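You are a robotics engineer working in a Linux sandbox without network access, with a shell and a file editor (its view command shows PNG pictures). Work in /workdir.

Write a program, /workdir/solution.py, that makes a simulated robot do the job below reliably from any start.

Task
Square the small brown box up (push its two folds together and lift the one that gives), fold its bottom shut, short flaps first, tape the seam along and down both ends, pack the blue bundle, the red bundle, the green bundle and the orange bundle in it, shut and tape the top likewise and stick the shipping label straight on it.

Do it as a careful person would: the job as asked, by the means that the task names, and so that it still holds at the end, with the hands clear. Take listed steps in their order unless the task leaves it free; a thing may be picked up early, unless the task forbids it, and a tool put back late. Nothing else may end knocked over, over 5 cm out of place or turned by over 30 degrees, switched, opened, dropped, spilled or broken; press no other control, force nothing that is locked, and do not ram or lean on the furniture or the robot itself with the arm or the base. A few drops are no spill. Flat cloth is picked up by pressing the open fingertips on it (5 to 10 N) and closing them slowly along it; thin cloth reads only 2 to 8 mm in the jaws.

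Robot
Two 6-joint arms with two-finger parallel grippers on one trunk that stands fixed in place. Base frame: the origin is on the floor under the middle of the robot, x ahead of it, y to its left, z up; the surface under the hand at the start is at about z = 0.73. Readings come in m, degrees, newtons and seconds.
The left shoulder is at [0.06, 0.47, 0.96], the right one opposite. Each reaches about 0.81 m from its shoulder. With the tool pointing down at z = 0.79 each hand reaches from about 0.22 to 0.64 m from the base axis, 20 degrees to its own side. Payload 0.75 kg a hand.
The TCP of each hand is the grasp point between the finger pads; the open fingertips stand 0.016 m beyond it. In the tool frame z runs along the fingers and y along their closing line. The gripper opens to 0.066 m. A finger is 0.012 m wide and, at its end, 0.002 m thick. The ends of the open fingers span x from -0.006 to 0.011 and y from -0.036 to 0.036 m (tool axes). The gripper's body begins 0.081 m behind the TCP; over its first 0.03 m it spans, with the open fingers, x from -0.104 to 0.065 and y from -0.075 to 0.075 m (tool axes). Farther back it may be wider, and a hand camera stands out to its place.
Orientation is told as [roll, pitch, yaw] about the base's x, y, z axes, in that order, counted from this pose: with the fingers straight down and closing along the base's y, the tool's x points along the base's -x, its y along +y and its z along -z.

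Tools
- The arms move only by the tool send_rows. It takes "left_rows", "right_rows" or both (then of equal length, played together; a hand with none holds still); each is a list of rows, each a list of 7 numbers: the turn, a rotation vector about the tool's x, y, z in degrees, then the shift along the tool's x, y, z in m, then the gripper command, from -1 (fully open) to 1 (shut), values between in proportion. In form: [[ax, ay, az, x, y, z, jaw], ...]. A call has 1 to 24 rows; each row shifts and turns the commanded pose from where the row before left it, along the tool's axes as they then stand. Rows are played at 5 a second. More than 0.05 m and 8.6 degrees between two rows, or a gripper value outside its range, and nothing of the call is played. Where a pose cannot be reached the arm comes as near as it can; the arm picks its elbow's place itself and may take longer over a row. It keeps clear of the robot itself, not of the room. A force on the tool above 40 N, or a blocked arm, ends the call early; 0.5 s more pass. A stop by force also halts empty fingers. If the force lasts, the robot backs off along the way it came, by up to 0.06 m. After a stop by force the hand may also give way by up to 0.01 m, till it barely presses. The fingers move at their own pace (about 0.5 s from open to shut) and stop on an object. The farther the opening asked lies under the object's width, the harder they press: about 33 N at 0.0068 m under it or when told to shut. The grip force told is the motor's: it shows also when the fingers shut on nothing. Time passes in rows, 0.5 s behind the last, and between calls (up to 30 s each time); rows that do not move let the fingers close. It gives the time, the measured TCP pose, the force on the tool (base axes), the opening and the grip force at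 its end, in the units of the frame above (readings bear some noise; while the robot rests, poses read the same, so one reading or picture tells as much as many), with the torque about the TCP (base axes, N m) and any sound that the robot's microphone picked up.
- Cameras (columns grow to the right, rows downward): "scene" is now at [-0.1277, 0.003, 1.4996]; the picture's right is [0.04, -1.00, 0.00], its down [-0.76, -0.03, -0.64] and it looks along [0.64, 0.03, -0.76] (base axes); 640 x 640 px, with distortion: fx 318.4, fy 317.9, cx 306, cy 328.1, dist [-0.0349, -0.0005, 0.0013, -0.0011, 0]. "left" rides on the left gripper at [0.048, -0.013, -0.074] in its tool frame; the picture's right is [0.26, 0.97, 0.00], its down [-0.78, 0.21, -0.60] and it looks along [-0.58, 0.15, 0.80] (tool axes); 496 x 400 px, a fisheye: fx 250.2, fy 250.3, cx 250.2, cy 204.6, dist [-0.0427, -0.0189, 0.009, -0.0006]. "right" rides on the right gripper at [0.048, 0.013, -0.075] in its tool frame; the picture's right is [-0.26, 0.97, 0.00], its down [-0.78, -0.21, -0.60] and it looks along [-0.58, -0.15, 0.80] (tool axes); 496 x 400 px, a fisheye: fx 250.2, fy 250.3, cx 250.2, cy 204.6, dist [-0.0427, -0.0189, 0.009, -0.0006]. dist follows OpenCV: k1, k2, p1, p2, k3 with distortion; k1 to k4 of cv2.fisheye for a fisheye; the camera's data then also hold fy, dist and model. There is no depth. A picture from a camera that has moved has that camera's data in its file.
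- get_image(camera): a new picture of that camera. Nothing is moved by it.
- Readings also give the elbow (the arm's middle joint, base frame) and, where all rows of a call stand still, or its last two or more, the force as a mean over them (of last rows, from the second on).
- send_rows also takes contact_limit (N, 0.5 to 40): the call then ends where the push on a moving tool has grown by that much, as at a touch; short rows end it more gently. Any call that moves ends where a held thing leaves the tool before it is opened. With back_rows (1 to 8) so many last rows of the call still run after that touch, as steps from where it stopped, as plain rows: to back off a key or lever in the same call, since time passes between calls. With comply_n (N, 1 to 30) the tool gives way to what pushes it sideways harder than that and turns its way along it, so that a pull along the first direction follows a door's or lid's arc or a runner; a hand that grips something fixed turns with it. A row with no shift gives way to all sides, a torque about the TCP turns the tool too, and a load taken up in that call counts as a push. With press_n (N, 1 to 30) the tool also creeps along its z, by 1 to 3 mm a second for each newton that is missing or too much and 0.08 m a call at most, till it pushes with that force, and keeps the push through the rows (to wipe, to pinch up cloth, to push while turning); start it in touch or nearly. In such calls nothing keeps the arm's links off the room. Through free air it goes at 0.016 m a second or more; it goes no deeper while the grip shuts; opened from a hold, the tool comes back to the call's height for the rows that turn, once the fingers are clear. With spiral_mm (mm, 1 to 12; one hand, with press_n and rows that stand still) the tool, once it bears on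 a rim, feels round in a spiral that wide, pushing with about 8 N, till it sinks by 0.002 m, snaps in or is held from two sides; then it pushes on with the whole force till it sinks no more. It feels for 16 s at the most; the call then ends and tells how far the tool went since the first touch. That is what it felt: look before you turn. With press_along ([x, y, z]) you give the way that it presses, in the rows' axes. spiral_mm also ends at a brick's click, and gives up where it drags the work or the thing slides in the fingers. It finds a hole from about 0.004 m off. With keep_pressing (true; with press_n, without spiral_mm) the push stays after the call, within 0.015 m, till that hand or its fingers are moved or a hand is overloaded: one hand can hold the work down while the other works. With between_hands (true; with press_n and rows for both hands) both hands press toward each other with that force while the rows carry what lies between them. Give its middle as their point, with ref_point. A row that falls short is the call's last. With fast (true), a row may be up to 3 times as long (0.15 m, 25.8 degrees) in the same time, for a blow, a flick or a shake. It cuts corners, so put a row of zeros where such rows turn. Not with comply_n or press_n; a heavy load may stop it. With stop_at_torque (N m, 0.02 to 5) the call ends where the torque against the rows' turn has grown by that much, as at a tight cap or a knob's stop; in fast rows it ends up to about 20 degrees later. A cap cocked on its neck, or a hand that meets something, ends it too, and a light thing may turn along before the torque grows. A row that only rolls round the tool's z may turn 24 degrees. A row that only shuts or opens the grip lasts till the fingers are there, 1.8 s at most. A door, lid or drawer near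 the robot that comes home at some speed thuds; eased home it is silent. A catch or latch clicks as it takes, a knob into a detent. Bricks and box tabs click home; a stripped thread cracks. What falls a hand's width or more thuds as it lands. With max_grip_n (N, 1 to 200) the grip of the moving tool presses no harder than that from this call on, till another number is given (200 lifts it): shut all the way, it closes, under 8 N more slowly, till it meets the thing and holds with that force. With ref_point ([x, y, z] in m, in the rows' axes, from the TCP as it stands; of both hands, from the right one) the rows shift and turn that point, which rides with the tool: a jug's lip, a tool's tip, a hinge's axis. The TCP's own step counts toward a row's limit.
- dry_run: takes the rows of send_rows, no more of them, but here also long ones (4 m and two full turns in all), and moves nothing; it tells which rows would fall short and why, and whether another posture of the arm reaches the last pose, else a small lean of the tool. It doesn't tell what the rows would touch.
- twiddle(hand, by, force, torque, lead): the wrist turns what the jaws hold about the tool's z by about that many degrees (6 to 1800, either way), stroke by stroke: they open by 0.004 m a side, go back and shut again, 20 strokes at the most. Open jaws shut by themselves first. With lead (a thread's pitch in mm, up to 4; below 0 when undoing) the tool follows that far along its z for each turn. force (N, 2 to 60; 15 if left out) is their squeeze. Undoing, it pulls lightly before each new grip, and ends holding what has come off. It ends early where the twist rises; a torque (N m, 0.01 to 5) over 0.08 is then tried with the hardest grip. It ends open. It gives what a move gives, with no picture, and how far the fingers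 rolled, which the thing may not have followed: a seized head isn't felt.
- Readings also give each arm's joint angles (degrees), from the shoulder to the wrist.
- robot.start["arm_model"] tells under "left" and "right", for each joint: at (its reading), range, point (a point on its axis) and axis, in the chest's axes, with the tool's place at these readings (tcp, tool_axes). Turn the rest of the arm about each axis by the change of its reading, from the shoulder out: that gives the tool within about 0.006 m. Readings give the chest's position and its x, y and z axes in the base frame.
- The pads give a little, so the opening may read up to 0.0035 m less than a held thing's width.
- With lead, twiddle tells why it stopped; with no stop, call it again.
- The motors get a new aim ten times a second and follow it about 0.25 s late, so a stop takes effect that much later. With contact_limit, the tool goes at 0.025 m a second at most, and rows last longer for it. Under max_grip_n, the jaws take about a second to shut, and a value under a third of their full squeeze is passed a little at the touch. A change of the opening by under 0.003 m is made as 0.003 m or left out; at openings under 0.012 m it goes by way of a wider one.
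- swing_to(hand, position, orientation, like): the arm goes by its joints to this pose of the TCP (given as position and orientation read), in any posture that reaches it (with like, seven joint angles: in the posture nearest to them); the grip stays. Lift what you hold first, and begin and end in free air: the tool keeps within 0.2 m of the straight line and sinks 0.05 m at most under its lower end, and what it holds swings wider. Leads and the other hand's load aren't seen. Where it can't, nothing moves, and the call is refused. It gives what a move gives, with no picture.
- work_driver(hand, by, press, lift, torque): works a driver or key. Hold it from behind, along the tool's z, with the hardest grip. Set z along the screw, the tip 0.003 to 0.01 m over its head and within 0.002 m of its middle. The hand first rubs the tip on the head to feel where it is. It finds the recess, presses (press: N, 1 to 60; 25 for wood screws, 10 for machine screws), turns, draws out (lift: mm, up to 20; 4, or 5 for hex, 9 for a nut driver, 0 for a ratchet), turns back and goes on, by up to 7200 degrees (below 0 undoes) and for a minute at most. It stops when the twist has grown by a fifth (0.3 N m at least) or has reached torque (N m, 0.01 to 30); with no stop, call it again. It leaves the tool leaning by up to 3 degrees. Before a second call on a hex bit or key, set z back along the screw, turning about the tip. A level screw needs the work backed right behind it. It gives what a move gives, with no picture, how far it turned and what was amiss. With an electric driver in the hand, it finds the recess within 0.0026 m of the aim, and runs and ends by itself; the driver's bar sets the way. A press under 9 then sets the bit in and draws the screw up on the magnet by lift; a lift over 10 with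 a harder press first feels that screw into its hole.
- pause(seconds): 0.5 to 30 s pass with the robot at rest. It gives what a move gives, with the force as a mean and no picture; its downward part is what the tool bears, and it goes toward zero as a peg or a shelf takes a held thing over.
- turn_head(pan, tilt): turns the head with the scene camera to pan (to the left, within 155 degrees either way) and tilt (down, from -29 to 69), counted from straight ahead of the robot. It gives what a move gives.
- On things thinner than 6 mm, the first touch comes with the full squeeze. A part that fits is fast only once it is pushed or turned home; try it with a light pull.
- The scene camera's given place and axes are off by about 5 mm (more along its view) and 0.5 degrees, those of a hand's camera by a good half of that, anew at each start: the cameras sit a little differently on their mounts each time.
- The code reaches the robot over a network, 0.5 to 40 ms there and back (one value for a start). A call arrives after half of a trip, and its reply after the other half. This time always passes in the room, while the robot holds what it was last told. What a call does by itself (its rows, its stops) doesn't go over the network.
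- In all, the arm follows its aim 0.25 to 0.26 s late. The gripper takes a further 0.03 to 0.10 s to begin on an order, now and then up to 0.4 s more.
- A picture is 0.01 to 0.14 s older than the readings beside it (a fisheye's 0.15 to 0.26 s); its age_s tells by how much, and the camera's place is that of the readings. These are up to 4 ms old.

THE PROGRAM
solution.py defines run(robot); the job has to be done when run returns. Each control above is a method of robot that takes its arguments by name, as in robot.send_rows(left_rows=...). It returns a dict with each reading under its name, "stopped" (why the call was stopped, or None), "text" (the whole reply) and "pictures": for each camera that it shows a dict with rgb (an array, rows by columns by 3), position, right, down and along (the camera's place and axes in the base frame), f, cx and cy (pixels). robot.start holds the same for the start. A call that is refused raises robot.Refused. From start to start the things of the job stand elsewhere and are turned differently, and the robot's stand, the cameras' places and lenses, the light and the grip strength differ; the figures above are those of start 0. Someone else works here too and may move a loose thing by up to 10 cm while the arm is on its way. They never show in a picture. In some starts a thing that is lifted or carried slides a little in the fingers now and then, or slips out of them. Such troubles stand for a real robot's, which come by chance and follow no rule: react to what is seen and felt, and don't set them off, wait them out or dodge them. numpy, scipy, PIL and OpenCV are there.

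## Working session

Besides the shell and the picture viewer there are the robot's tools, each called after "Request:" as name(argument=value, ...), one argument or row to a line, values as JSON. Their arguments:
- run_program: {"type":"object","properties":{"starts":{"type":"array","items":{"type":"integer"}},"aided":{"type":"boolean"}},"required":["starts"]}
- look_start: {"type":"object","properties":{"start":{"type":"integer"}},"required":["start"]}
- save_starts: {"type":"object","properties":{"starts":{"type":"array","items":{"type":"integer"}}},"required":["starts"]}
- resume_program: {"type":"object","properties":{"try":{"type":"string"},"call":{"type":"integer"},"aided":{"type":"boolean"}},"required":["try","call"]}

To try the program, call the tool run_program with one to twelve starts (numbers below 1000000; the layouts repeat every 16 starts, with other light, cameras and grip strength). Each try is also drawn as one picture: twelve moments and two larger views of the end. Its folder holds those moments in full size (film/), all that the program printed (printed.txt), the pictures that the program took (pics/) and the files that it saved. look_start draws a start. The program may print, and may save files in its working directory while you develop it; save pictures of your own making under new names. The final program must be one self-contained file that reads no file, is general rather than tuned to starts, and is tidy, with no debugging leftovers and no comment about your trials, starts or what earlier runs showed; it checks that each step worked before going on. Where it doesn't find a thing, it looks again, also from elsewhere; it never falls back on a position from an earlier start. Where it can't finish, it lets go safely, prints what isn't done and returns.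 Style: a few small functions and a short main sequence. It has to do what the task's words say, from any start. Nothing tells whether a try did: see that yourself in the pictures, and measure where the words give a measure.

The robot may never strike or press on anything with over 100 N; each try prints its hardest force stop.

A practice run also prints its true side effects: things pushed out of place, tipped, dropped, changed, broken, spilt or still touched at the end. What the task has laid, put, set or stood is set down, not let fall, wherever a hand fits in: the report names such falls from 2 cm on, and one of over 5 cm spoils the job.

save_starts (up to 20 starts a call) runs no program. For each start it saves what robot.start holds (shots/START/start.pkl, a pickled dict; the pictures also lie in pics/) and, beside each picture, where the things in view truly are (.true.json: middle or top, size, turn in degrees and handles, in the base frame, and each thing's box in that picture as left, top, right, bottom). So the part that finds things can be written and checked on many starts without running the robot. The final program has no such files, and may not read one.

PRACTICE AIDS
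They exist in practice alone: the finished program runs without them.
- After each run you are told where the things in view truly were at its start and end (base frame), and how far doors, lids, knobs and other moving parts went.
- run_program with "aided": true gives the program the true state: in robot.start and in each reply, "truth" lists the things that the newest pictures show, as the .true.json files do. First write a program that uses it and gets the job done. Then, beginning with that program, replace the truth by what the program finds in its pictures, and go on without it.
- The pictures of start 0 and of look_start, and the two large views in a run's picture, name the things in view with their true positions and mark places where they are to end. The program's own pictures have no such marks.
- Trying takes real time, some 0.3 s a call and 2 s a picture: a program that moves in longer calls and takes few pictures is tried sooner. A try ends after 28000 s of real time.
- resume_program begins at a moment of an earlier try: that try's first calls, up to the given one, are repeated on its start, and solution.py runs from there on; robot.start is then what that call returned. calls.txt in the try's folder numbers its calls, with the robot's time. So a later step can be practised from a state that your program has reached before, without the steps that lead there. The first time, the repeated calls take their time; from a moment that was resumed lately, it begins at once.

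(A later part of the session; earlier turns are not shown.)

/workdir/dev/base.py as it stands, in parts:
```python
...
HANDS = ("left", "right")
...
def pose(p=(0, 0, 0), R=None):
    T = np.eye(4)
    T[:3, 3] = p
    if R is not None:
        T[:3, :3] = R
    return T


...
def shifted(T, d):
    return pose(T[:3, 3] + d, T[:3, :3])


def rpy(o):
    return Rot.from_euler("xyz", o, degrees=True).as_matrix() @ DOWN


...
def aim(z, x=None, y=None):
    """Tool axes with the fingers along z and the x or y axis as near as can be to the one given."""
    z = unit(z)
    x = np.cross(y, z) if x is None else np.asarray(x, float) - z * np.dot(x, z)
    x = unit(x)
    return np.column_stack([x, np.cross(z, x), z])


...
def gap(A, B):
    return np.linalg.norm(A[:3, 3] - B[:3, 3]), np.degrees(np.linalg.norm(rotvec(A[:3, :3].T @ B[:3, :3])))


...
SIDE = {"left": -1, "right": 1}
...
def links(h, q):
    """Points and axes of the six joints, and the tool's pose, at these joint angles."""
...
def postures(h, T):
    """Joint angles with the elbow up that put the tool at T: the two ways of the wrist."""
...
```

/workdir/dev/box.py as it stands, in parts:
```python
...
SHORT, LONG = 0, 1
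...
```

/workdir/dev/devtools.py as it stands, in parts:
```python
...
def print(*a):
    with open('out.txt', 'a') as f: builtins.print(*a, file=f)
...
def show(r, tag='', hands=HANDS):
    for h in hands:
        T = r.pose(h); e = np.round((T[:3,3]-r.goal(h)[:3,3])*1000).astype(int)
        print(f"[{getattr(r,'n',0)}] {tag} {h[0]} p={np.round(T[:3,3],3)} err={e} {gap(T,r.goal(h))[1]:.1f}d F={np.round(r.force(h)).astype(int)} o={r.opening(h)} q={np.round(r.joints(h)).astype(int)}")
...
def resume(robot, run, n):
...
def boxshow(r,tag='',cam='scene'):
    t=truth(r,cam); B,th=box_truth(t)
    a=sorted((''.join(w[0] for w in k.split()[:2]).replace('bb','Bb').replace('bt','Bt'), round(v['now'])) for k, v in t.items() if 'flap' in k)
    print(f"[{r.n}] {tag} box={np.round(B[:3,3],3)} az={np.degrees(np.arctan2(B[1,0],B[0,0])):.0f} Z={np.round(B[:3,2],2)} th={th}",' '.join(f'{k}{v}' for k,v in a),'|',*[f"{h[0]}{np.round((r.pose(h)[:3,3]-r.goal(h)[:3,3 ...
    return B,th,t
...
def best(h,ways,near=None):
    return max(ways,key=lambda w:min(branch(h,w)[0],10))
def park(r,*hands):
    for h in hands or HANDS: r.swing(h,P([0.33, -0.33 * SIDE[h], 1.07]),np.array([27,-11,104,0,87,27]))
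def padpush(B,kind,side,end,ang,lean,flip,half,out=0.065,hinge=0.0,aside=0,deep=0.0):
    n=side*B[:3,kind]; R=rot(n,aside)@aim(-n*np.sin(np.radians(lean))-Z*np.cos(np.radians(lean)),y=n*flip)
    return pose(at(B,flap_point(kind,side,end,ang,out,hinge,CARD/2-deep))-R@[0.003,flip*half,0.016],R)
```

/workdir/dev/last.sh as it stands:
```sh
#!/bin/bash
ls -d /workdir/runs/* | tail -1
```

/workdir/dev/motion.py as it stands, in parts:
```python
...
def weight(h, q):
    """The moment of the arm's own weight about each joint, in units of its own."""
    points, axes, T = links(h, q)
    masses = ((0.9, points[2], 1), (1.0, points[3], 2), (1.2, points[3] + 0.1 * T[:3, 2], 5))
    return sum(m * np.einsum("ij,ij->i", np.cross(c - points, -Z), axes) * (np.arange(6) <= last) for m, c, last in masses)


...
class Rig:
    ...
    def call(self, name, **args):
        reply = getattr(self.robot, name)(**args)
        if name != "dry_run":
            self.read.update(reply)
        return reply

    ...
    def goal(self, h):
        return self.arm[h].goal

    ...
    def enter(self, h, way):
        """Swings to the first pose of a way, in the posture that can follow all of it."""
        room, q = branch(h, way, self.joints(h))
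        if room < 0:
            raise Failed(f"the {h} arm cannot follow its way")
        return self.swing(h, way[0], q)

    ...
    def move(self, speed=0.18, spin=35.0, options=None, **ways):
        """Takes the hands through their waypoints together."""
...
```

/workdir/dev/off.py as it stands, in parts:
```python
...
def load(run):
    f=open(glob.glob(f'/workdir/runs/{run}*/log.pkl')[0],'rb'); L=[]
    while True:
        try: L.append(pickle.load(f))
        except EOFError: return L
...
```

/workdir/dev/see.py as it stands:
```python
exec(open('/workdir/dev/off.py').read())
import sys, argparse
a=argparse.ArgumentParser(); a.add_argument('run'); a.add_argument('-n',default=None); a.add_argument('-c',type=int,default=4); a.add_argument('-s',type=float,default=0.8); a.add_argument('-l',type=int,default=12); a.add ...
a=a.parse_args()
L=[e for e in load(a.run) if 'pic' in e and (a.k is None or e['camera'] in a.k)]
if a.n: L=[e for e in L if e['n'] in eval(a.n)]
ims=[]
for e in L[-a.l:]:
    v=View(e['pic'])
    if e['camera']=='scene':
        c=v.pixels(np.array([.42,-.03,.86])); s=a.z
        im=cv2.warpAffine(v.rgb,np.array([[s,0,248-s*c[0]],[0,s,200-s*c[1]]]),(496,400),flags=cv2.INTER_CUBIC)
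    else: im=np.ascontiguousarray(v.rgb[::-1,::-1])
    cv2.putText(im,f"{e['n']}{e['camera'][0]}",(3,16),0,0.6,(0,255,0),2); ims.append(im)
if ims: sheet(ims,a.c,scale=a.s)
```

```bash
cd /workdir/dev; cat devtools.py cam.py; for f in e15 e16 e17; do echo "#### $f"; cat $f.py; done; cat build.sh see.sh
```

```text
import pickle, os, time, sys, builtins, glob
np.set_printoptions(precision=4, suppress=True, linewidth=200)
def print(*a):
    with open('out.txt', 'a') as f: builtins.print(*a, file=f)
_call, _play = Rig.call, Rig.play
def _dump(self):
    e = getattr(self, '_entry', None)
    if e is None: return
    e['arm'] = {h: dict(self.arm[h].__dict__) for h in HANDS}
    e['mem'] = pickle.dumps(getattr(self, 'mem', None))
    with open('log.pkl', 'ab') as f: pickle.dump(e, f)
    self._entry = None
def _logged(self, name, **args):
    _dump(self)
    reply = _call(self, name, **args)
    self.n = getattr(self, 'n', 0) + 1
    e = dict(n=self.n, name=name, args=args, read={k: v for k, v in self.read.items() if k not in ('pictures', 'arm_model')})
    if name == 'get_image': e['pic'] = reply['pictures'][args['camera']]; e['camera'] = args['camera']
    self._entry = e
    if reply['stopped']: print('   STOP', self.n, reply['stopped'][:95])
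    if 'sound' in reply.get('text', '') or 'heard' in reply.get('text', ''): print('   SOUND', self.n, [l for l in reply['text'].split('\n') if 'sound' in l or 'heard' in l])
    for l in reply.get('text', '').split('\n'):
        if 'out of reach' in l or 'leant' in l or 'slid' in l: print('   NOTE', self.n, l.replace('approached as far as the arm can','')[:150])
    if not ((reply['stopped'] or 'out of reach' in reply['text']) and name == 'send_rows'): _dump(self)
    return reply
def _played(self, *a, **k):
    out = _play(self, *a, **k); _dump(self); return out
Rig.call, Rig.play = _logged, _played
def show(r, tag='', hands=HANDS):
    for h in hands:
        T = r.pose(h); e = np.round((T[:3,3]-r.goal(h)[:3,3])*1000).astype(int)
        print(f"[{getattr(r,'n',0)}] {tag} {h[0]} p={np.round(T[:3,3],3)} err={e} {gap(T,r.goal(h))[1]:.1f}d F={np.round(r.force(h)).astype(int)} o={r.opening(h)} q={np.round(r.joints(h)).astype(int)}")
def truth(r, look='scene'):
    if look: r.picture(look)
    return {t['name'].replace('small brown box ', ''): t for t in r.read.get('truth', [])}
def brief(t):
    a = sorted((''.join(w[0] for w in k.split()[:2]).replace('bb','Bb').replace('bt','Bt').replace('bw','Bw'), round(v['now'])) for k, v in t.items() if 'now' in v)
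    print('   truth', ' '.join(f'{k}{v}' for k, v in a), [(v['centre'], v['yaw'], v.get('tilt')) for k, v in t.items() if k == 'small brown box'])
def P(p, o=(0, 0, 0)): return pose(p, rpy(o))
def tip(p, R): return pose(np.asarray(p, float) - 0.016 * R[:, 2], R)
def resume(robot, run, n):
    r = Rig(robot)
    f = open(glob.glob(f'/workdir/runs/{run}*/log.pkl')[0], 'rb')
    while True:
        e = pickle.load(f)
        with open('log.pkl', 'ab') as g: pickle.dump({k: v for k, v in e.items() if k != 'pic'}, g)
        if e['n'] == n: break
    for h in HANDS: r.arm[h].__dict__.update(e['arm'][h])
    r.n, r.mem = n, pickle.loads(e['mem'])
    r.read = {**e['read'], **robot.start}
    return r
def begin(robot):
    r = Rig(robot)
    for h in HANDS: r.swing(h, P([0.33, -0.33 * SIDE[h], 1.05]))
    return r
def lean(h, a, b=0):
    s = SIDE[h]; return rot(Y, b) @ aim([0, s*np.sin(np.radians(a)), -np.cos(np.radians(a))], x=[0, -s, 0])
def camera_at(h, c, target, up=Z):
    s=SIDE[h]
    C=pose([0.048,0.013*s,-0.0745], Rot.from_matrix(np.array([[-0.26*s,0.97,0],[-0.78,-0.21*s,-0.6],[-0.58,-0.15*s,0.8]]).T).as_matrix())
    a=unit(np.array(target)-c); W=aim(a,y=up)
    return pose(c,W)@inv(C)
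def best_camera(r,h,c,target):
    a=unit(np.array(target)-c); u0=unit(np.cross(a,[0.3,0.2,0.9])); best=None
    for k in range(0,360,10):
        T=camera_at(h,np.array(c),target,rot(a,k)@u0)
        for q in postures(h,T):
            m=np.minimum(q-LIMITS[:,0],LIMITS[:,1]-q).min()
            cost=np.abs(q-r.joints(h)).sum()+(1000 if m<8 else 0)
            if best is None or cost<best[0]: best=(cost,T,q)
    return best
def peek(r,h,c,target):
    b=best_camera(r,h,c,target)
    if b is None or b[0]>1000: print('no view',c); return {}
    try: r.swing(h,b[1],b[2])
    except r.robot.Refused as e: print('refused',str(e)[:100]); return {}
    r.settle(h); r.call('pause',seconds=0.5); return truth(r,h)
ROLLER=np.array([0.140,-0.050,0])
def gun_lying(t):
    g=t['red tape gun']; return pose(g['centre'],rot(Z,g['yaw'])@rot(Y,g['tilt']))
def gun_held(r,t,sign=-1):
    g=t['red tape gun']; T=r.pose('right'); y=sign*T[:3,1]; d=np.array(g['centre'])-g['handles'][0]
    x=unit(d-y*(d@y)); return inv(T)@pose(g['centre'],np.column_stack([x,y,np.cross(x,y)]))
def gun_at(p,t,tilt):
    "gun pose with the roller axis at p, travelling along t, leaning by tilt towards t"
    t=unit(t); k=np.cross(Z,t); R=rot(k,tilt)@np.column_stack([-Z,-t,k])
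    return pose(np.array(p)-R@ROLLER,R)
def gunshow(r,tag='',cam='scene'):
    t=truth(r,cam)
    if 'red tape gun' not in t: print(tag,'no gun'); return t
    G=r.pose('right')@gun_held(r,t); g=t['red tape gun']
    e=np.round((r.pose('right')[:3,3]-r.goal('right')[:3,3])*1000).astype(int)
    print(f"[{r.n}] {tag} roller={np.round(at(G,ROLLER),3)} nose={np.round(G[:3,0],2)} err={e} F={np.round(r.force('right')).astype(int)} o={r.opening('right')}", [ (k,v['centre'],v.get('size')) for k,v in t.items() if 'tape' in k and 'gun' not in k or 'strip' in k])
    return t
def box_truth(t):
    th=t['left wall']['now'] if 'left wall' in t else t['right wall']['now'] if 'right wall' in t else 180-t['back wall']['now']
    c,s=np.cos(np.radians(th)),np.sin(np.radians(th)); d=np.array([-c,s,0]); o=np.array([s,c,0])
    W={'front':np.array([0,-.08425,0]),'back':np.array([-.165*c,-.0825+.165*s+.00175,0]),'left':np.array([.11,-.0825,0])+.0825*d+.00175*o,'right':np.array([-.11,-.0825,0])+.0825*d-.00175*o}
    A=[];Q=[]
    for k,v in t.items():
        w=k.split()
        if k=='small brown box': A.append(W['front']); Q.append(v['centre'])
        elif w[0] in W and w[-1]=='wall': A.append(W[w[0]]); Q.append(v['centre'])
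        elif w[0] in W and w[-1]=='flap': A.append(W[w[0]]+Z*(1 if w[1]=='top' else -1)*(.061 if w[0] in ('front','back') else .057)); Q.append(v['pivot'])
    A,Q=np.array(A),np.array(Q); R=Rot.align_vectors(Q-Q.mean(0),A-A.mean(0))[0].as_matrix()
    return pose(Q.mean(0)+R@([-.0825*c,0,0]-A.mean(0)),R),th
def boxshow(r,tag='',cam='scene'):
    t=truth(r,cam); B,th=box_truth(t)
    a=sorted((''.join(w[0] for w in k.split()[:2]).replace('bb','Bb').replace('bt','Bt'), round(v['now'])) for k, v in t.items() if 'flap' in k)
    print(f"[{r.n}] {tag} box={np.round(B[:3,3],3)} az={np.degrees(np.arctan2(B[1,0],B[0,0])):.0f} Z={np.round(B[:3,2],2)} th={th}",' '.join(f'{k}{v}' for k,v in a),'|',*[f"{h[0]}{np.round((r.pose(h)[:3,3]-r.goal(h)[:3,3])*1000).astype(int)}" for h in HANDS])
    return B,th,t
def carry(r,B0,way,grips,**k):
    dense=[along([B0]+way,s) for s in np.linspace(0,len(way),8*len(way)+1)[1:]]
    return r.move(**{h:[T@G for T in dense] for h,G in grips.items()},**k)
def push(B,kind,side,end,ang,lean,flip,out=0.06,hinge=0.0,aside=0):
    n=side*B[:3,kind]; R=rot(n,aside)@aim(-n*np.sin(np.radians(lean))-Z*np.cos(np.radians(lean)),x=-n*flip)
    return tip(at(B,flap_point(kind,side,end,ang,out,hinge)),R)
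def best(h,ways,near=None):
    return max(ways,key=lambda w:min(branch(h,w)[0],10))
def park(r,*hands):
    for h in hands or HANDS: r.swing(h,P([0.33, -0.33 * SIDE[h], 1.07]),np.array([27,-11,104,0,87,27]))
def padpush(B,kind,side,end,ang,lean,flip,half,out=0.065,hinge=0.0,aside=0,deep=0.0):
    n=side*B[:3,kind]; R=rot(n,aside)@aim(-n*np.sin(np.radians(lean))-Z*np.cos(np.radians(lean)),y=n*flip)
    return pose(at(B,flap_point(kind,side,end,ang,out,hinge,CARD/2-deep))-R@[0.003,flip*half,0.016],R)


class View:
    """A picture with its camera."""

    def __init__(self, shot, place=None):
        self.rgb = shot["rgb"]
        self.fisheye = shot["model"] == "fisheye"
        self.K = np.array([[shot["f"], 0, shot["cx"]], [0, shot["fy"], shot["cy"]], [0, 0, 1]])
        self.dist = np.array(shot["dist"], float)
        axes = Rot.from_matrix(np.column_stack([shot["right"], shot["down"], shot["along"]])).as_matrix()
        self.T = pose(shot["position"], axes) if place is None else place

    def pixels(self, points, T=None):
        c = at(inv(self.T if T is None else T), points)
        k = self.dist
        if self.fisheye:
            r = np.hypot(c[..., 0], c[..., 1]) + 1e-12
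            t = np.minimum(np.arctan2(r, c[..., 2]), 1.45)
            s = t * (1 + k[0] * t ** 2 + k[1] * t ** 4 + k[2] * t ** 6 + k[3] * t ** 8) / r
            x, y = c[..., 0] * s, c[..., 1] * s
        else:
            depth = np.maximum(c[..., 2], 0.5 * np.hypot(c[..., 0], c[..., 1]))
            u, v = c[..., 0] / depth, c[..., 1] / depth
            r = u * u + v * v
            s = 1 + k[0] * r + k[1] * r * r + k[4] * r ** 3
            x = u * s + 2 * k[2] * u * v + k[3] * (r + 2 * u * u)
            y = v * s + k[2] * (r + 2 * v * v) + 2 * k[3] * u * v
        return np.stack([x * self.K[0, 0] + self.K[0, 2], y * self.K[1, 1] + self.K[1, 2]], -1)

    def rays(self, pixels):
        undistort = cv2.fisheye.undistortPoints if self.fisheye else cv2.undistortPoints
        flat = undistort(np.asarray(pixels, float).reshape(-1, 1, 2), self.K, self.dist).reshape(-1, 2)
        d = np.column_stack([flat, np.ones(len(flat))]) @ self.T[:3, :3].T
        return d / np.linalg.norm(d, axis=1, keepdims=True)

    def on_plane(self, pixels, point, normal=Z):
        d, o = self.rays(pixels), self.T[:3, 3]
        return o + d * (np.dot(np.asarray(point) - o, normal) / (d @ normal))[:, None]
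#### e15
def run(robot):
    r = resume(robot,'029',163)
    B,th,t=boxshow(r); B=pose([*B[:2,3],0.873],aim(-Z,x=B[:3,0]))
    r.grip(right=-0.3,left=-0.3)
    steps=[(-6,0),(-6,20),(5,25),(12,25),(20,28),(30,30),(45,35),(65,38),(90,40),(110,35),(125,30)]
    W={}
    for h in HANDS:
        s=-SIDE[h]; flip=np.sign(r.goal(h)[:3,1]@B[:3,0])*s
        W[h]=max(([padpush(B,SHORT,s,-1,a,l,flip,0.0215,aside=k*s) for a,l in steps] for k in (0,10,-10,20,-20)),key=lambda w:min(branch(h,w)[0],5))
    for i in range(len(steps)):
        r.move(speed=0.04,**{h:W[h][i] for h in HANDS}); boxshow(r,str(steps[i]))
    r.move(speed=0.06,**{h:[w[-2],w[-3],w[-4],w[-5],shifted(w[-6],[0,0,0.03])] for h,w in W.items()}); boxshow(r,'free')
#### e16
def run(robot):
    r = resume(robot,'033',190)
    r.move(**{h:shifted(r.goal(h),[0,0,0.04]) for h in HANDS}); park(r)
    B,th,t=boxshow(r); B=pose([*B[:2,3],0.873],aim(-Z,x=B[:3,0]))
    steps=[(-10,15),(5,22),(15,25),(25,28),(40,32),(55,35),(75,40),(93,40)]
    W={}
    for h in HANDS:
        s=-SIDE[h]
        def way(flip,k):
            w=[padpush(B,LONG,s,-1,a,l,flip,0.0215,out=0.06,hinge=0.0,aside=k) for a,l in steps]
            return [shifted(w[0],[0,0,0.04])]+w
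        W[h]=best(h,[way(f,k) for k in (0,10,-10,20,-20,30,-30) for f in (1,-1)])
        r.enter(h,W[h]); show(r,'',[h])
    for i in range(1,len(steps)+1):
        r.move(speed=0.04,**{h:W[h][i] for h in HANDS}); boxshow(r,str(steps[i-1]))
    r.move(speed=0.06,**{h:[w[-2],w[-3],w[-4],shifted(w[-5],[0,0,0.04])] for h,w in W.items()}); boxshow(r,'free')
    park(r); boxshow(r)
#### e17
def run(robot):
    r = resume(robot,'033',188)
    B,th,t=boxshow(r); B=pose([*B[:2,3],0.873],aim(-Z,x=B[:3,0]))
    K={}
    for h in HANDS:
        s=-SIDE[h]; flip=np.sign(r.goal(h)[:3,1]@B[:3,0])*s
        K[h]=(s,flip,min((0,10,-10,20,-20),key=lambda k:gap(r.goal(h),padpush(B,SHORT,s,-1,125,30,flip,0.0215,aside=k*s))[1]))
    def go(*steps):
        r.move(speed=0.08,**{h:[padpush(B,SHORT,s,-1,a,l,flip,0.0215,aside=k*s) for a,l in steps] for h,(s,flip,k) in K.items()}); boxshow(r,str(steps[-1]))
    up=[(110,35),(90,40),(70,38),(50,35)]
    r.call('pause',seconds=15); go(*up)
    for i in range(2): go(*up[::-1],(125,30)); go(*up)
    go(*up[::-1],(125,25),(140,15)); go((155,5)); go((140,15),(125,25),*up)
#!/bin/bash
# usage: build.sh part1 part2 ... (names in dev/)
cd /workdir/dev; cat $(for p in "$@"; do echo $p.py; done) > ../solution.py; python3 -m py_compile ../solution.py
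#!/bin/bash
# see.sh [run] : print out.txt and montage of logged pictures
cd /workdir; D=${1:-$(dev/last.sh)}; cut -c1-200 $D/out.txt; python3 dev/see.py $(basename $D) "${@:2}"
```

```bash
cd /workdir
cat runs/036_start15/out.txt | cut -c1-200; tail -12 runs/036_start15/calls.txt | cut -c1-200; cat dev/e10.py dev/e11.py; cat dev/fake.py
```

```text
[189]  box=[ 0.361 -0.055  0.874] az=132 Z=[ 0.  0. -1.] th=87.5 Bb-2 fb-2 lb122 lt0 rb118 rt0 | l[ 5 -1  9] r[ 7  3 15]
[192] (50, 35) box=[ 0.358 -0.057  0.874] az=132 Z=[-0. -0. -1.] th=87.7 Bb-1 fb-2 lb73 lt0 rb71 rt0 | l[-1  0  0] r[0 1 1]
[194] (125, 30) box=[ 0.36  -0.056  0.874] az=132 Z=[ 0.  0. -1.] th=87.6 Bb-1 fb-2 lb121 lt0 rb120 rt0 | l[3 0 9] r[ 6  2 14]
[196] (50, 35) box=[ 0.358 -0.057  0.874] az=131 Z=[ 0. -0. -1.] th=87.7 Bb-1 fb-2 lb73 lt0 rb72 rt0 | l[-1 -1  1] r[1 0 0]
[198] (125, 30) box=[ 0.358 -0.056  0.874] az=132 Z=[-0. -0. -1.] th=87.6 Bb-1 fb-2 lb120 lt0 rb122 rt0 | l[ 3 -2 10] r[ 6  1 12]
[200] (50, 35) box=[ 0.357 -0.057  0.874] az=131 Z=[-0. -0. -1.] th=87.7 Bb-1 fb-2 lb73 lt0 rb72 rt0 | l[-1 -1  2] r[-2  0  0]
[202] (140, 15) box=[ 0.358 -0.055  0.874] az=132 Z=[ 0.  0. -1.] th=88.2 Bb3 fb-1 lb132 lt0 rb142 rt0 | l[ 4 -2 12] r[ 9 -2 17]
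[204] (155, 5) box=[ 0.361 -0.06   0.874] az=133 Z=[-0.  0. -1.] th=91.2 Bb5 fb-1 lb151 lt0 rb150 rt0 | l[ 4 -1 15] r[ 8  0 21]
[206] (50, 35) box=[ 0.36  -0.062  0.874] az=133 Z=[ 0.  0. -1.] th=90.3 Bb1 fb-1 lb82 lt0 rb81 rt0 | l[-2  0 -1] r[-2  0  1]
195 168.6 s send_rows
196 168.6 s get_image
197 170.3 s send_rows
198 170.4 s get_image
199 172.1 s send_rows
200 172.2 s get_image
201 174.4 s send_rows
202 174.4 s get_image
203 175.4 s send_rows
204 175.4 s get_image
205 177.8 s send_rows
206 177.8 s get_image
def run(robot):
    r = begin(robot)
    r.move(right=P([0.40,-0.50,0.95])); r.settle('right'); G=gun_lying(truth(r,'right'))
    T=G@pose([-.046,-.017,-.004],rot(Y,-42)@rot(Z,180)@DOWN)
    r.swing('right',shifted(T,[0,0,0.07]),np.array([0,20,140,160,40,0])); r.move(right=T,speed=0.06); r.settle('right'); r.picture('right')
    r.grip('right',1); show(r,'',['right'])
    r.move(right=shifted(T,[0,0,0.07]),speed=0.05); r.call('pause',seconds=1); t=truth(r,'right'); print(t['red tape gun']); show(r,'',['right'])
    H=gun_held(r,t); print(H); r.mem={'H':H}
    r.move(right=shifted(T,[0.06,0,0.28])); show(r,'',['right'])
    W=gun_at([0.54,-0.17,0.85],-X,0)@inv(H)
    r.swing('right',W,np.array([30,0,90,0,60,0])); show(r,'',['right']); t=truth(r); H2=gun_held(r,t); print(H2, gap(H,H2))
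def run(robot):
    r = resume(robot,'021',15)
    H=gun_held(r,truth(r))
    r.move(left=best_camera(r,'left',[0.36,0.22,0.90],[0.42,-0.05,0.74])[1])
    def go(p,z,t,tilt=0,look=True):
        r.move(right=gun_at([p[0],p[1],z+0.743+0.0115],t,tilt)@inv(H),speed=0.05,spin=30)
        if look: gunshow(r); r.picture('left')
    for a,b,t,tilt,d in [((.44,.05),(.37,.05),-X,0,0.012),((.38,-.1),(.45,-.1),-X,0,0.012),((.45,-.15),(.39,-.15),-X,-28,0.012),((.32,-.22),(.32,-.14),Y,0,0.012),((.42,-.33),(.35,-.33),-X,0,0.024)]:
        a,b=np.array(a),np.array(b)
        go(a,0.03,t,tilt,0); go(a,-d,t,tilt,0); r.call('pause',seconds=1); go(b,-d,t,tilt); go(b+0.2*(b-a),0.045,t,tilt)
# kinematic dry run of solution.py: python3 dev/fake.py [run n | start]
import sys, os, pickle, glob, runpy, copy, numpy as np
os.makedirs('/tmp/fake',exist_ok=True); os.chdir('/tmp/fake')
for f in ('out.txt','log.pkl'):
    if os.path.exists(f): os.remove(f)
G=runpy.run_path('/workdir/solution.py')
class Fake:
    class Refused(Exception): pass
    def __init__(s):
        if len(sys.argv)>2:
            f=open(glob.glob(f'/workdir/runs/{sys.argv[1]}*/log.pkl')[0],'rb'); s.pics={}
            while True:
                e=pickle.load(f)
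                if 'pic' in e: s.pics[e['camera']]=e['pic']
                if e['n']==int(sys.argv[2]): break
            s.start=dict(e['read']); s.T={h:e['arm'][h]['told'] for h in G['HANDS']}
            s.pics={**pickle.load(open('/workdir/shots/1/start.pkl','rb'))['pictures'],**s.pics}
        else:
            import json
            s.start=pickle.load(open(f'/workdir/shots/{sys.argv[1]}/start.pkl','rb')); s.pics=s.start['pictures']
            d=json.load(open(glob.glob(f'/workdir/shots/{sys.argv[1]}/pics/*scene.true.json')[0])); s.start['truth']=d if isinstance(d,list) else d['things']
            s.T={h:G['pose'](s.start[h+'_position'],G['rpy'](s.start[h+'_orientation'])) for h in G['HANDS']}
        s.r=dict(s.start); s.t=0; s.calls=0
    def out(s):
        s.calls+=1
        for h,T in s.T.items():
            s.r[h+'_position']=T[:3,3].tolist(); s.r[h+'_orientation']=G['angles'](T[:3,:3]).tolist()
        return {**s.r,'stopped':None,'text':'','pictures':s.pics}
    def joints(s,h,near):
        P=G['postures'](h,s.T[h])
        if not P: print('UNREACHABLE',s.calls,h,s.T[h][:3,3]); return
        q=min(P,key=lambda q:np.abs(q-near).sum()); L=G['LIMITS']
        if (q<L[:,0]).any() or (q>L[:,1]).any(): print('LIMIT',s.calls,h,np.round(q))
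        s.r[h+'_joint angles']=np.insert(q,2,0).tolist(); return q
    def send_rows(s,**a):
        for h in s.T:
            for row in a.get(h+'_rows',[]):
                if np.linalg.norm(row[:3])>8.6 and not (abs(row[0])+abs(row[1])<1e-6) or np.linalg.norm(row[3:6])>0.05: print('LONG ROW',s.calls,h,np.round(row,3))
                s.T[h]=s.T[h]@G['pose'](row[3:6],G['Rot'].from_rotvec(np.radians(row[:3])).as_matrix())
                q0=np.delete(s.r[h+'_joint angles'],2); q=s.joints(h,q0)
                if q is not None and np.abs(q-q0).max()>25: print('JUMP',s.calls,h,np.round(q0),np.round(q))
                s.r[h+'_opening']=0.033*(1-row[6])
        s.t+=0.5+0.2*max(len(a.get(h+'_rows',[])) for h in s.T)
        return s.out()
    def swing_to(s,hand,position,orientation,like):
        s.T[hand]=G['pose'](position,G['rpy'](orientation)); s.joints(hand,np.delete(like,2)); s.t+=2; return s.out()
    def get_image(s,camera): return s.out()
    def dry_run(s,**a): return {'text':'','stopped':None}
    def pause(s,seconds): s.t+=seconds; return s.out()
    def turn_head(s,pan,tilt): return s.out()
f=Fake(); G['run'](f); print('dry ok: calls',f.calls,'time',round(f.t))
```

```bash
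cd /workdir; cat > dev/e18.py <<'E'
def run(robot):
    r = resume(robot,'036',204)
    B,th,t=boxshow(r); B=pose([0.358,-0.057,0.873],aim(-Z,x=B[:3,0]))
    K={}
    for h in HANDS:
        s=-SIDE[h]; flip=np.sign(r.goal(h)[:3,1]@B[:3,0])*s
        K[h]=(s,flip,min((0,10,-10,20,-20),key=lambda k:gap(r.goal(h),padpush(B,SHORT,s,-1,155,5,flip,0.0215,aside=k*s))[1]))
    def go(*steps):
        r.move(speed=0.08,**{h:[padpush(B,SHORT,s,-1,a,l,flip,0.0215,aside=k*s) for a,l in steps] for h,(s,flip,k) in K.items()}); boxshow(r,str(steps[-1]))
    r.call('pause',seconds=20); go((140,15),(125,25),(110,35),(90,40),(70,38),(50,35))
    r.move(**{h:shifted(r.goal(h),[0,0,0.07]) for h in HANDS}); park(r)
    B,th,t=boxshow(r); B=pose([*B[:2,3],0.873],aim(-Z,x=B[:3,0]))
    steps=[(-10,15),(5,22),(15,25),(25,28),(40,32),(55,35),(75,40),(93,40),(100,40)]
    W={}
    for h in HANDS:
        s=-SIDE[h]
        def way(flip,k):
            w=[padpush(B,LONG,s,-1,a,l,flip,0.0215,out=0.055,hinge=0.0,aside=k) for a,l in steps]
            return [shifted(w[0],[0,0,0.05])]+w
        W[h]=best(h,[way(f,k) for k in (0,10,-10,20,-20,30,-30) for f in (1,-1)])
        r.enter(h,W[h]); show(r,'',[h])
    for i in range(1,len(steps)+1):
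        r.move(speed=0.04,**{h:W[h][i] for h in HANDS}); boxshow(r,str(steps[i-1]))
    r.call('pause',seconds=20)
    r.move(speed=0.06,**{h:[w[-2],w[-3],w[-4],w[-5],shifted(w[-6],[0,0,0.04])] for h,w in W.items()}); boxshow(r,'free')
    park(r); boxshow(r)
E
dev/build.sh base motion box devtools e18; python3 dev/fake.py 036 204
```

```text
dry ok: calls 34 time 67
```

Request:
resume_program(
  try="036_start15",
  call=204,
  aided=true,
)

```text
start 15: the program ran to its end; ended at 245 s after 34 calls; force stops 0; side effects: none; picture: runs/037_start15/film.png
truly, at the start (base frame, m): small brown box middle [0.446, 0.022, 0.732], turned -90.0 degrees; blue bundle middle [0.291, 0.351, 0.78], turned -101.0 degrees; small brown box inside top [0.391, 0.022, 0.816], turned -90.0 degrees; red bundle middle [0.411, 0.281, 0.78], turned -86.0 degrees; green bundle middle [0.484, 0.33, 0.78], turned -79.0 degrees; orange bundle middle [0.586, 0.354, 0.78], turned 112.0 degrees; shipping label middle [0.521, -0.34, 0.805], turned -90.0 degrees; small brown box left bottom flap middle [0.347, 0.05, 0.739], turned to 0.0 degrees (shut 90.0, open 0.0); small brown box front bottom flap middle [0.343, 0.022, 0.732], turned to 0.0 degrees (shut 90.0, open 0.0); small brown box left wall middle [0.446, 0.05, 0.739], turned to 2.0 degrees (shut 90.0, open 0.0); small brown box back bottom flap middle [0.343, -0.142, 0.741], turned to 0.0 degrees (shut 90.0, open 0.0); small brown box back wall middle [0.446, -0.142, 0.741], turned to 178.0 degrees (shut 90.0, open 0.0); small brown box left top flap middle [0.545, 0.05, 0.739], turned to 0.0 degrees (shut 90.0, open 0.0); small brown box front top flap middle [0.549, 0.022, 0.732], turned to 0.0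 degrees (shut 90.0, open 0.0); small brown box back top flap middle [0.549, -0.142, 0.741], turned to 0.0 degrees (shut 90.0, open 0.0); leaflet middle [0.735, -0.06, 0.863], turned -90.0 degrees
truly, at the end (base frame, m): small brown box middle [0.24, -0.136, 0.874], turned -58.0 degrees; blue bundle middle [0.291, 0.351, 0.78], turned -101.0 degrees; small brown box inside top [0.311, -0.091, 0.929], turned -58.0 degrees; red bundle middle [0.401, 0.338, 0.78], turned -85.0 degrees; green bundle middle [0.484, 0.33, 0.78], turned -79.0 degrees; orange bundle middle [0.586, 0.354, 0.78], turned 112.0 degrees; shipping label middle [0.521, -0.34, 0.805], turned -90.0 degrees; small brown box right bottom flap middle [0.348, -0.15, 0.93], turned to 91.7 degrees (shut 90.0, open 0.0); small brown box right wall middle [0.37, -0.185, 0.874], turned to 90.3 degrees (shut 90.0, open 0.0); small brown box front bottom flap middle [0.268, -0.118, 0.96], turned to 52.5 degrees (shut 90.0, open 0.0); small brown box back bottom flap middle [0.383, -0.045, 0.977], turned to -1.4 degrees (shut 90.0, open 0.0); small brown box right top flap middle [0.37, -0.185, 0.775], turned to -0.0 degrees (shut 90.0, open 0.0); small brown box left bottom flap middle [0.274, -0.031, 0.929], turned to 92.4 degrees (shut 90.0, open 0.0); small brown box back wall middle [0.382, -0.045, 0.874], turned to 89.7 degrees (shut 90.0, open 0.0); small brown box front top flap middle [0.24, -0.135, 0.771], turned to 1.2 degrees (shut 90.0, open 0.0); label feeder middle [0.547, -0.34, 0.767], turned -90.0 degrees
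truly, parts that move: small brown box left bottom flap turns from 90 (shut) to 0 (open) degrees: 0 at the start, 0 to 151.7 on the way, 92.4 at the end; small brown box front bottom flap turns from 90 (shut) to 0 (open) degrees: 0 at the start, -1.5 to 89.6 on the way, 52.5 at the end; small brown box left wall turns from 90 (shut) to 0 (open) degrees: 2 at the start, 2 to 91.6 on the way, 90.3 at the end; small brown box back bottom flap turns from 90 (shut) to 0 (open) degrees: 0 at the start, -7.6 to 13.3 on the way, -1.4 at the end; small brown box back wall turns from 90 (shut) to 0 (open) degrees: 178 at the start, 88.4 to 178 on the way, 89.7 at the end; small brown box left top flap turns from 90 (shut) to 0 (open) degrees: 0 at the start, 0 to 0 on the way, 0 at the end; small brown box front top flap turns from 90 (shut) to 0 (open) degrees: 0 at the start, 0 to 11.5 on the way, 1.2 at the end; small brown box back top flap turns from 90 (shut) to 0 (open) degrees: 0 at the start, -7.4 to 1.2 on the way, -1.3 at the end
```

```bash
cd /workdir; dev/see.sh "" -l 15 -s 0.6 -c 5
```

```text
[205]  box=[ 0.361 -0.06   0.874] az=133 Z=[-0.  0. -1.] th=91.2 Bb5 fb-1 lb151 lt0 rb150 rt0 | l[ 4 -1 15] r[ 8  0 21]
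[208] (50, 35) box=[ 0.357 -0.063  0.874] az=132 Z=[ 0.  0. -1.] th=90.1 Bb2 fb-1 lb92 lt0 rb92 rt0 | l[-2  0 -1] r[-2  0  1]
[212]  box=[ 0.357 -0.064  0.874] az=132 Z=[-0. -0. -1.] th=90.1 Bb2 fb-1 ft2 lb92 rb92 rt0 | l[0 0 0] r[0 1 0]
[213]  l p=[ 0.411 -0.008  1.059] err=[-1 -1  0] 0.3d F=[-11  10  -6] o=0.0424 q=[49 39 34 14 87  0]
[214]  r p=[ 0.297 -0.115  1.059] err=[0 0 0] 0.4d F=[-4 -6 -3] o=0.0424 q=[ 58   3  88  -4  75 -73]
[216] (-10, 15) box=[ 0.357 -0.063  0.874] az=133 Z=[ 0.  0. -1.] th=90.1 Bb2 Bt-1 fb-1 ft2 lb92 rb92 | l[-2 -2  1] r[0 1 1]
[218] (5, 22) box=[ 0.36  -0.06   0.874] az=134 Z=[-0. -0. -1.] th=88.0 Bb2 Bt0 fb0 ft1 lb92 rb92 | l[1 2 0] r[0 0 0]
[220] (15, 25) box=[ 0.362 -0.058  0.874] az=134 Z=[ 0.  0. -1.] th=87.7 Bb4 Bt1 fb6 ft1 lb92 rb92 | l[9 7 0] r[-2 -1  1]
[222] (25, 28) box=[ 0.364 -0.057  0.874] az=133 Z=[-0.  0. -1.] th=87.7 Bb8 Bt1 fb12 ft0 lb92 rb92 | l[16 11  2] r[-3 -1  4]
[224] (40, 32) box=[ 0.363 -0.057  0.874] az=133 Z=[ 0.  0. -1.] th=87.7 Bb13 Bt1 fb30 ft1 lb92 rb92 | l[24 16  1] r[-2  0  5]
[226] (55, 35) box=[ 0.359 -0.062  0.874] az=133 Z=[ 0.  0. -1.] th=87.7 Bb13 Bt-2 fb53 ft5 lb92 rb92 | l[29 18  5] r[-3 -1  3]
[228] (75, 40) box=[ 0.351 -0.07   0.873] az=133 Z=[ 0.01  0.01 -1.  ] th=87.7 Bb8 Bt-5 fb78 ft12 lb92 rb92 | l[31 18 14] r[-2  1  4]
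[230] (93, 40) box=[ 0.316 -0.088  0.874] az=124 Z=[-0. -0. -1.] th=90.8 Bb-6 Bt-4 fb86 lb92 rb92 rt0 | l[11  4 12] r[-3  3  4]
[232] (100, 40) box=[ 0.311 -0.089  0.874] az=122 Z=[ 0.  0. -1.] th=91.5 Bb-6 Bt-3 fb88 ft2 lb92 rb92 rt0 | l[ 2  0 10] r[-2  4  5]
[235] free box=[ 0.311 -0.09   0.874] az=122 Z=[-0.  0. -1.] th=90.3 Bb-1 Bt-1 fb52 lb92 rb92 rt0 | l[0 1 1] r[ 0 -1  1]
[238]  box=[ 0.311 -0.091  0.874] az=122 Z=[-0. -0. -1.] th=90.3 Bb-1 fb52 ft1 lb92 rb92 rt0 | l[-1  1  0] r[0 1 0]
```

View /tmp/m.png

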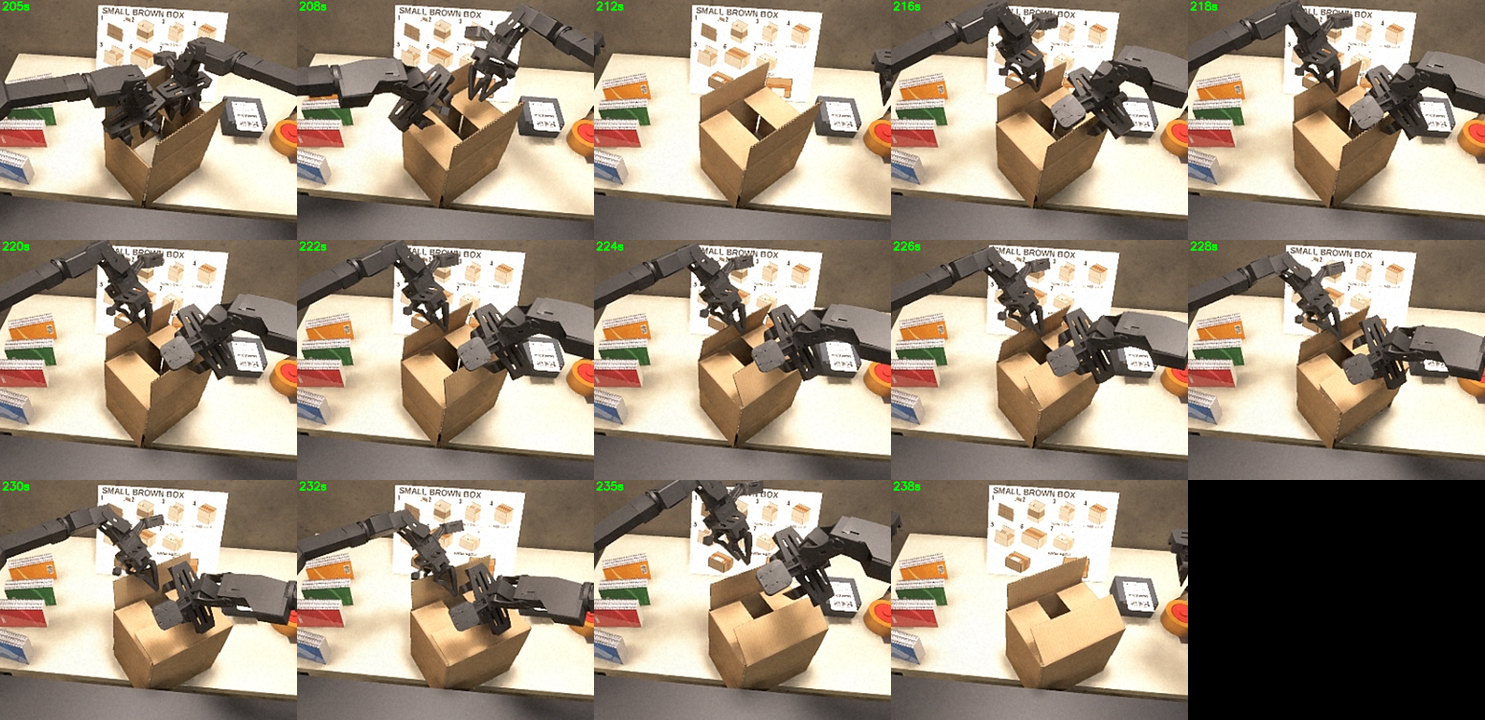

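```bash
cd /workdir; cat dev/crop.py; python3 dev/crop.py 037 216,220,224,226 0.40,-0.01,1.0 70; ls runs/037_start15/film | head -20
```

```text
# crop.py run "n,n,n" x y z halfwidth_m [cols] : zoom on a world point in logged pictures
exec(open('/workdir/dev/off.py').read())
import sys
L={e['n']:e for e in load(sys.argv[1]) if 'pic' in e}
p=np.array(eval(sys.argv[3])); hw=float(sys.argv[4]); ims=[]; S=int(sys.argv[6]) if len(sys.argv)>6 else 400
ns=[n for n in L if L[n]['camera']==sys.argv[2]] if sys.argv[2] in ('scene','left','right') else eval('['+sys.argv[2]+']')
for n in ns:
    v=View(L[n]['pic']); o=v.T[:3,3]; a=unit(p-o); R=aim(a,y=-Z); d=np.linalg.norm(p-o)
    g=np.linspace(-hw,hw,S); P=o+(a*d+g[None,:,None]*R[:,0]+g[:,None,None]*R[:,1])
    px=v.pixels(P).astype(np.float32); im=cv2.remap(v.rgb,px[...,0],px[...,1],cv2.INTER_CUBIC)
    cv2.putText(im,f"{n}{L[n]['camera'][0]}",(3,16),0,0.6,(0,255,0),2); ims.append(im)
sheet(ims,int(sys.argv[5]) if len(sys.argv)>5 else 4)
00_148s.png
01_172s.png
02_175s.png
03_196s.png
04_203s.png
05_210s.png
06_212s.png
07_214s.png
08_217s.png
09_218s.png
10_241s.png
11_245s.png
```

View /tmp/m.png

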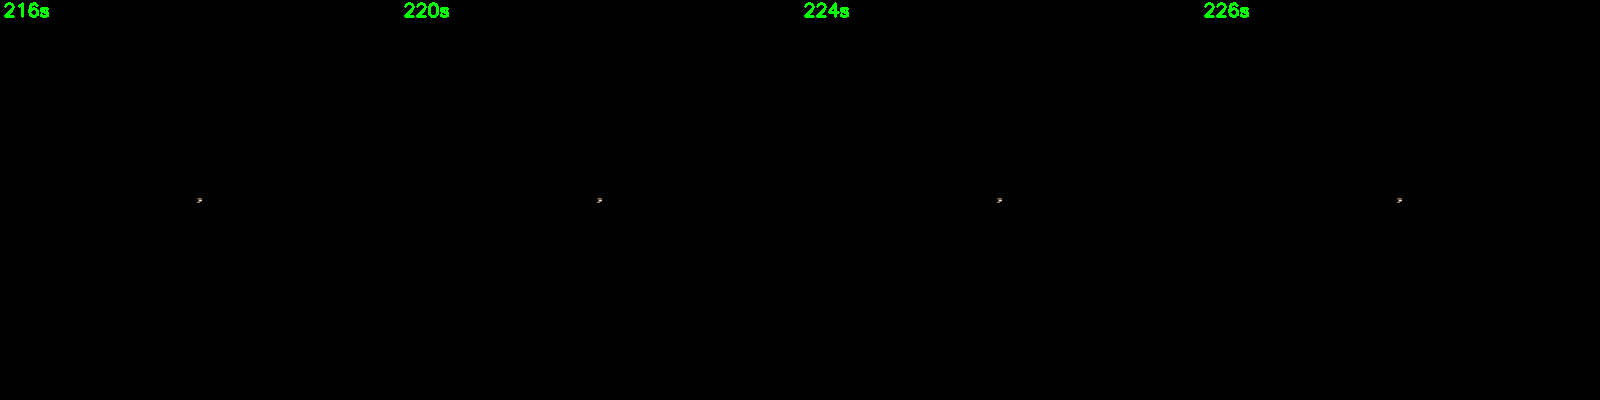

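```bash
cd /workdir; python3 dev/crop.py 037 216,220,224,226,228,230 0.38,-0.04,1.0 0.16 3 500
```

```text
(no output)
```

View /tmp/m.png

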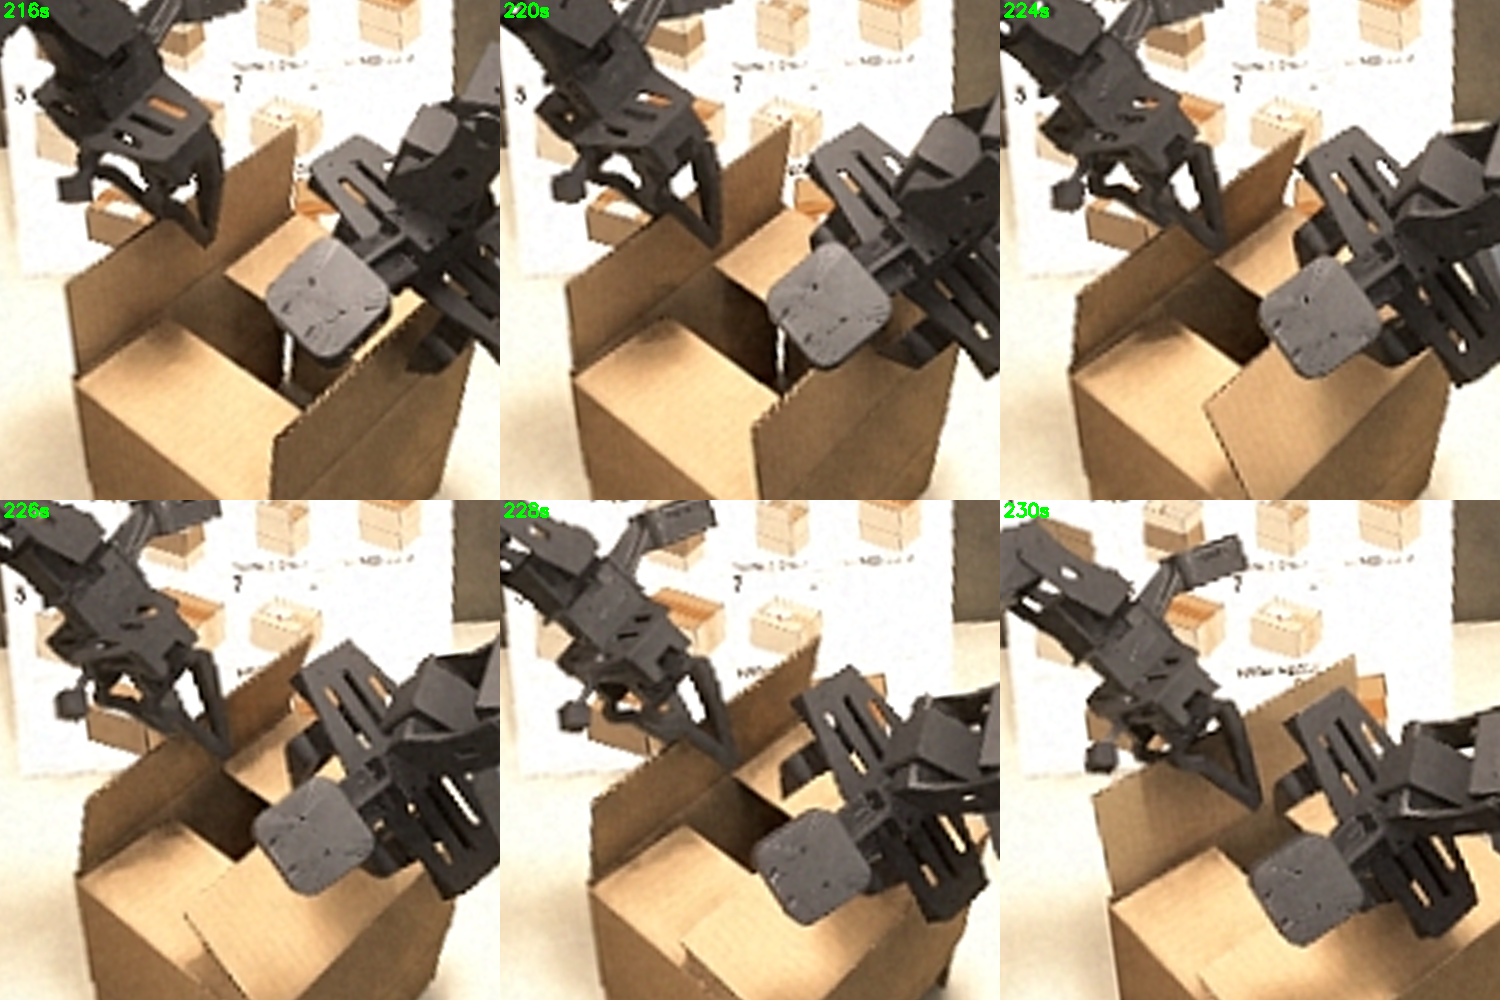

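```bash
cd /workdir; cat dev/off.py; cat > /tmp/stiff.py <<'E'
exec(open('/workdir/dev/off.py').read())
import glob
D=[]
for run in ['012','014','015','022','023','024','030','033','034','035','036','037']:
    try: L=load(run)
    except Exception as e: print(run,e); continue
    for e in L:
        if e['name']!='send_rows' or e['read'].get('stopped'): continue
        for h in HANDS:
            a=e['arm'][h]
            if a['told'] is None or h+'_rows' not in e['args']: continue
            rd=e['read']; T=pose(rd[h+'_position'],rpy(rd[h+'_orientation'])); c=np.delete(rd[h+'_joint angles'],2)
            P=postures(h,T); Q=postures(h,a['told'])
            if not P or not Q: continue
            q=min(P,key=lambda q:np.abs(q-c).sum()); qt=min(Q,key=lambda q:np.abs(q-c).sum())
            pts,ax,TT=links(h,q); F=np.array(rd[h+'_contact_force']); M=np.array(rd[h+'_wrist_torque'])
            tau=np.einsum('ij,ij->i',ax,np.cross(TT[:3,3]-pts,F)+M)
            D.append(np.r_[qt-q,tau,weight(h,q),h=='left'])
D=np.unique(np.array(D),axis=0); print(len(D))
for left in (0,1):
  d=D[D[:,18]==left]
  for j in range(6):
    A=np.c_[d[:,6+j],d[:,12+j],np.ones(len(d))]; ok=np.abs(d[:,j])<15
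    c,res,*_=np.linalg.lstsq(A[ok],d[ok,j],rcond=None)
    print(left,j,'deg/Nm %.3f  grav %.2f  c %.2f'%tuple(c),'rms %.3f'%np.sqrt(np.mean((A[ok]@c-d[ok,j])**2)),'range',np.round(np.percentile(d[:,j],[1,99]),1),'K=%.0f Nm/rad'%(-57.3/c[0]))
E
python3 /tmp/stiff.py
```

```text
# offline helpers
for _p in ['base','cam']: exec(open(f'/workdir/dev/{_p}.py').read())
import pickle, glob
from PIL import Image
np.set_printoptions(precision=4, suppress=True, linewidth=200)
def load(run):
    f=open(glob.glob(f'/workdir/runs/{run}*/log.pkl')[0],'rb'); L=[]
    while True:
        try: L.append(pickle.load(f))
        except EOFError: return L
def sheet(ims,cols=3,out='/tmp/m.png',scale=1):
    ims=[Image.fromarray(np.ascontiguousarray(i)) for i in ims]
    ims=[i.resize((int(i.width*scale),int(i.height*scale)),Image.LANCZOS) for i in ims] if scale!=1 else ims
    w=max(i.width for i in ims);h=max(i.height for i in ims)
    W=Image.new('RGB',(w*min(cols,len(ims)),h*((len(ims)+cols-1)//cols)))
    for k,i in enumerate(ims): W.paste(i,((k%cols)*w,(k//cols)*h))
    W.save(out)
def draw(v,segs,im=None,col=(0,255,0),T=None,up=1):
    if im is None: im=cv2.resize(v.rgb,None,fx=up,fy=up,interpolation=cv2.INTER_CUBIC)
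    for a,b in segs:
        px=v.pixels(np.linspace(a,b,20),T)
        cv2.polylines(im,[np.round(((px+0.5)*up-0.5)*16).astype(np.int32)],False,col,1,cv2.LINE_AA,4)
    return im
def flat_segs(c):
    x,y=c
    S=[]
    def rect(x0,x1,y0,y1,z): 
        p=[(x+x0,y+y0,z),(x+x1,y+y0,z),(x+x1,y+y1,z),(x+x0,y+y1,z)]
        S.extend((p[i],p[(i+1)%4]) for i in range(4))
    rect(-.143,.143,-.275,-.055,.743); rect(-.139,.139,-.055,.11,.742)
    S.append(((x-.061,y-.275,.743),(x-.061,y-.055,.743))); S.append(((x+.061,y-.275,.743),(x+.061,y-.055,.743)))
    return STraceback (most recent call last):
  File "/tmp/stiff.py", line 18, in <module>
    D.append(np.r_[qt-q,tau,weight(h,q),h=='left'])
                            ^^^^^^
NameError: name 'weight' is not defined
```

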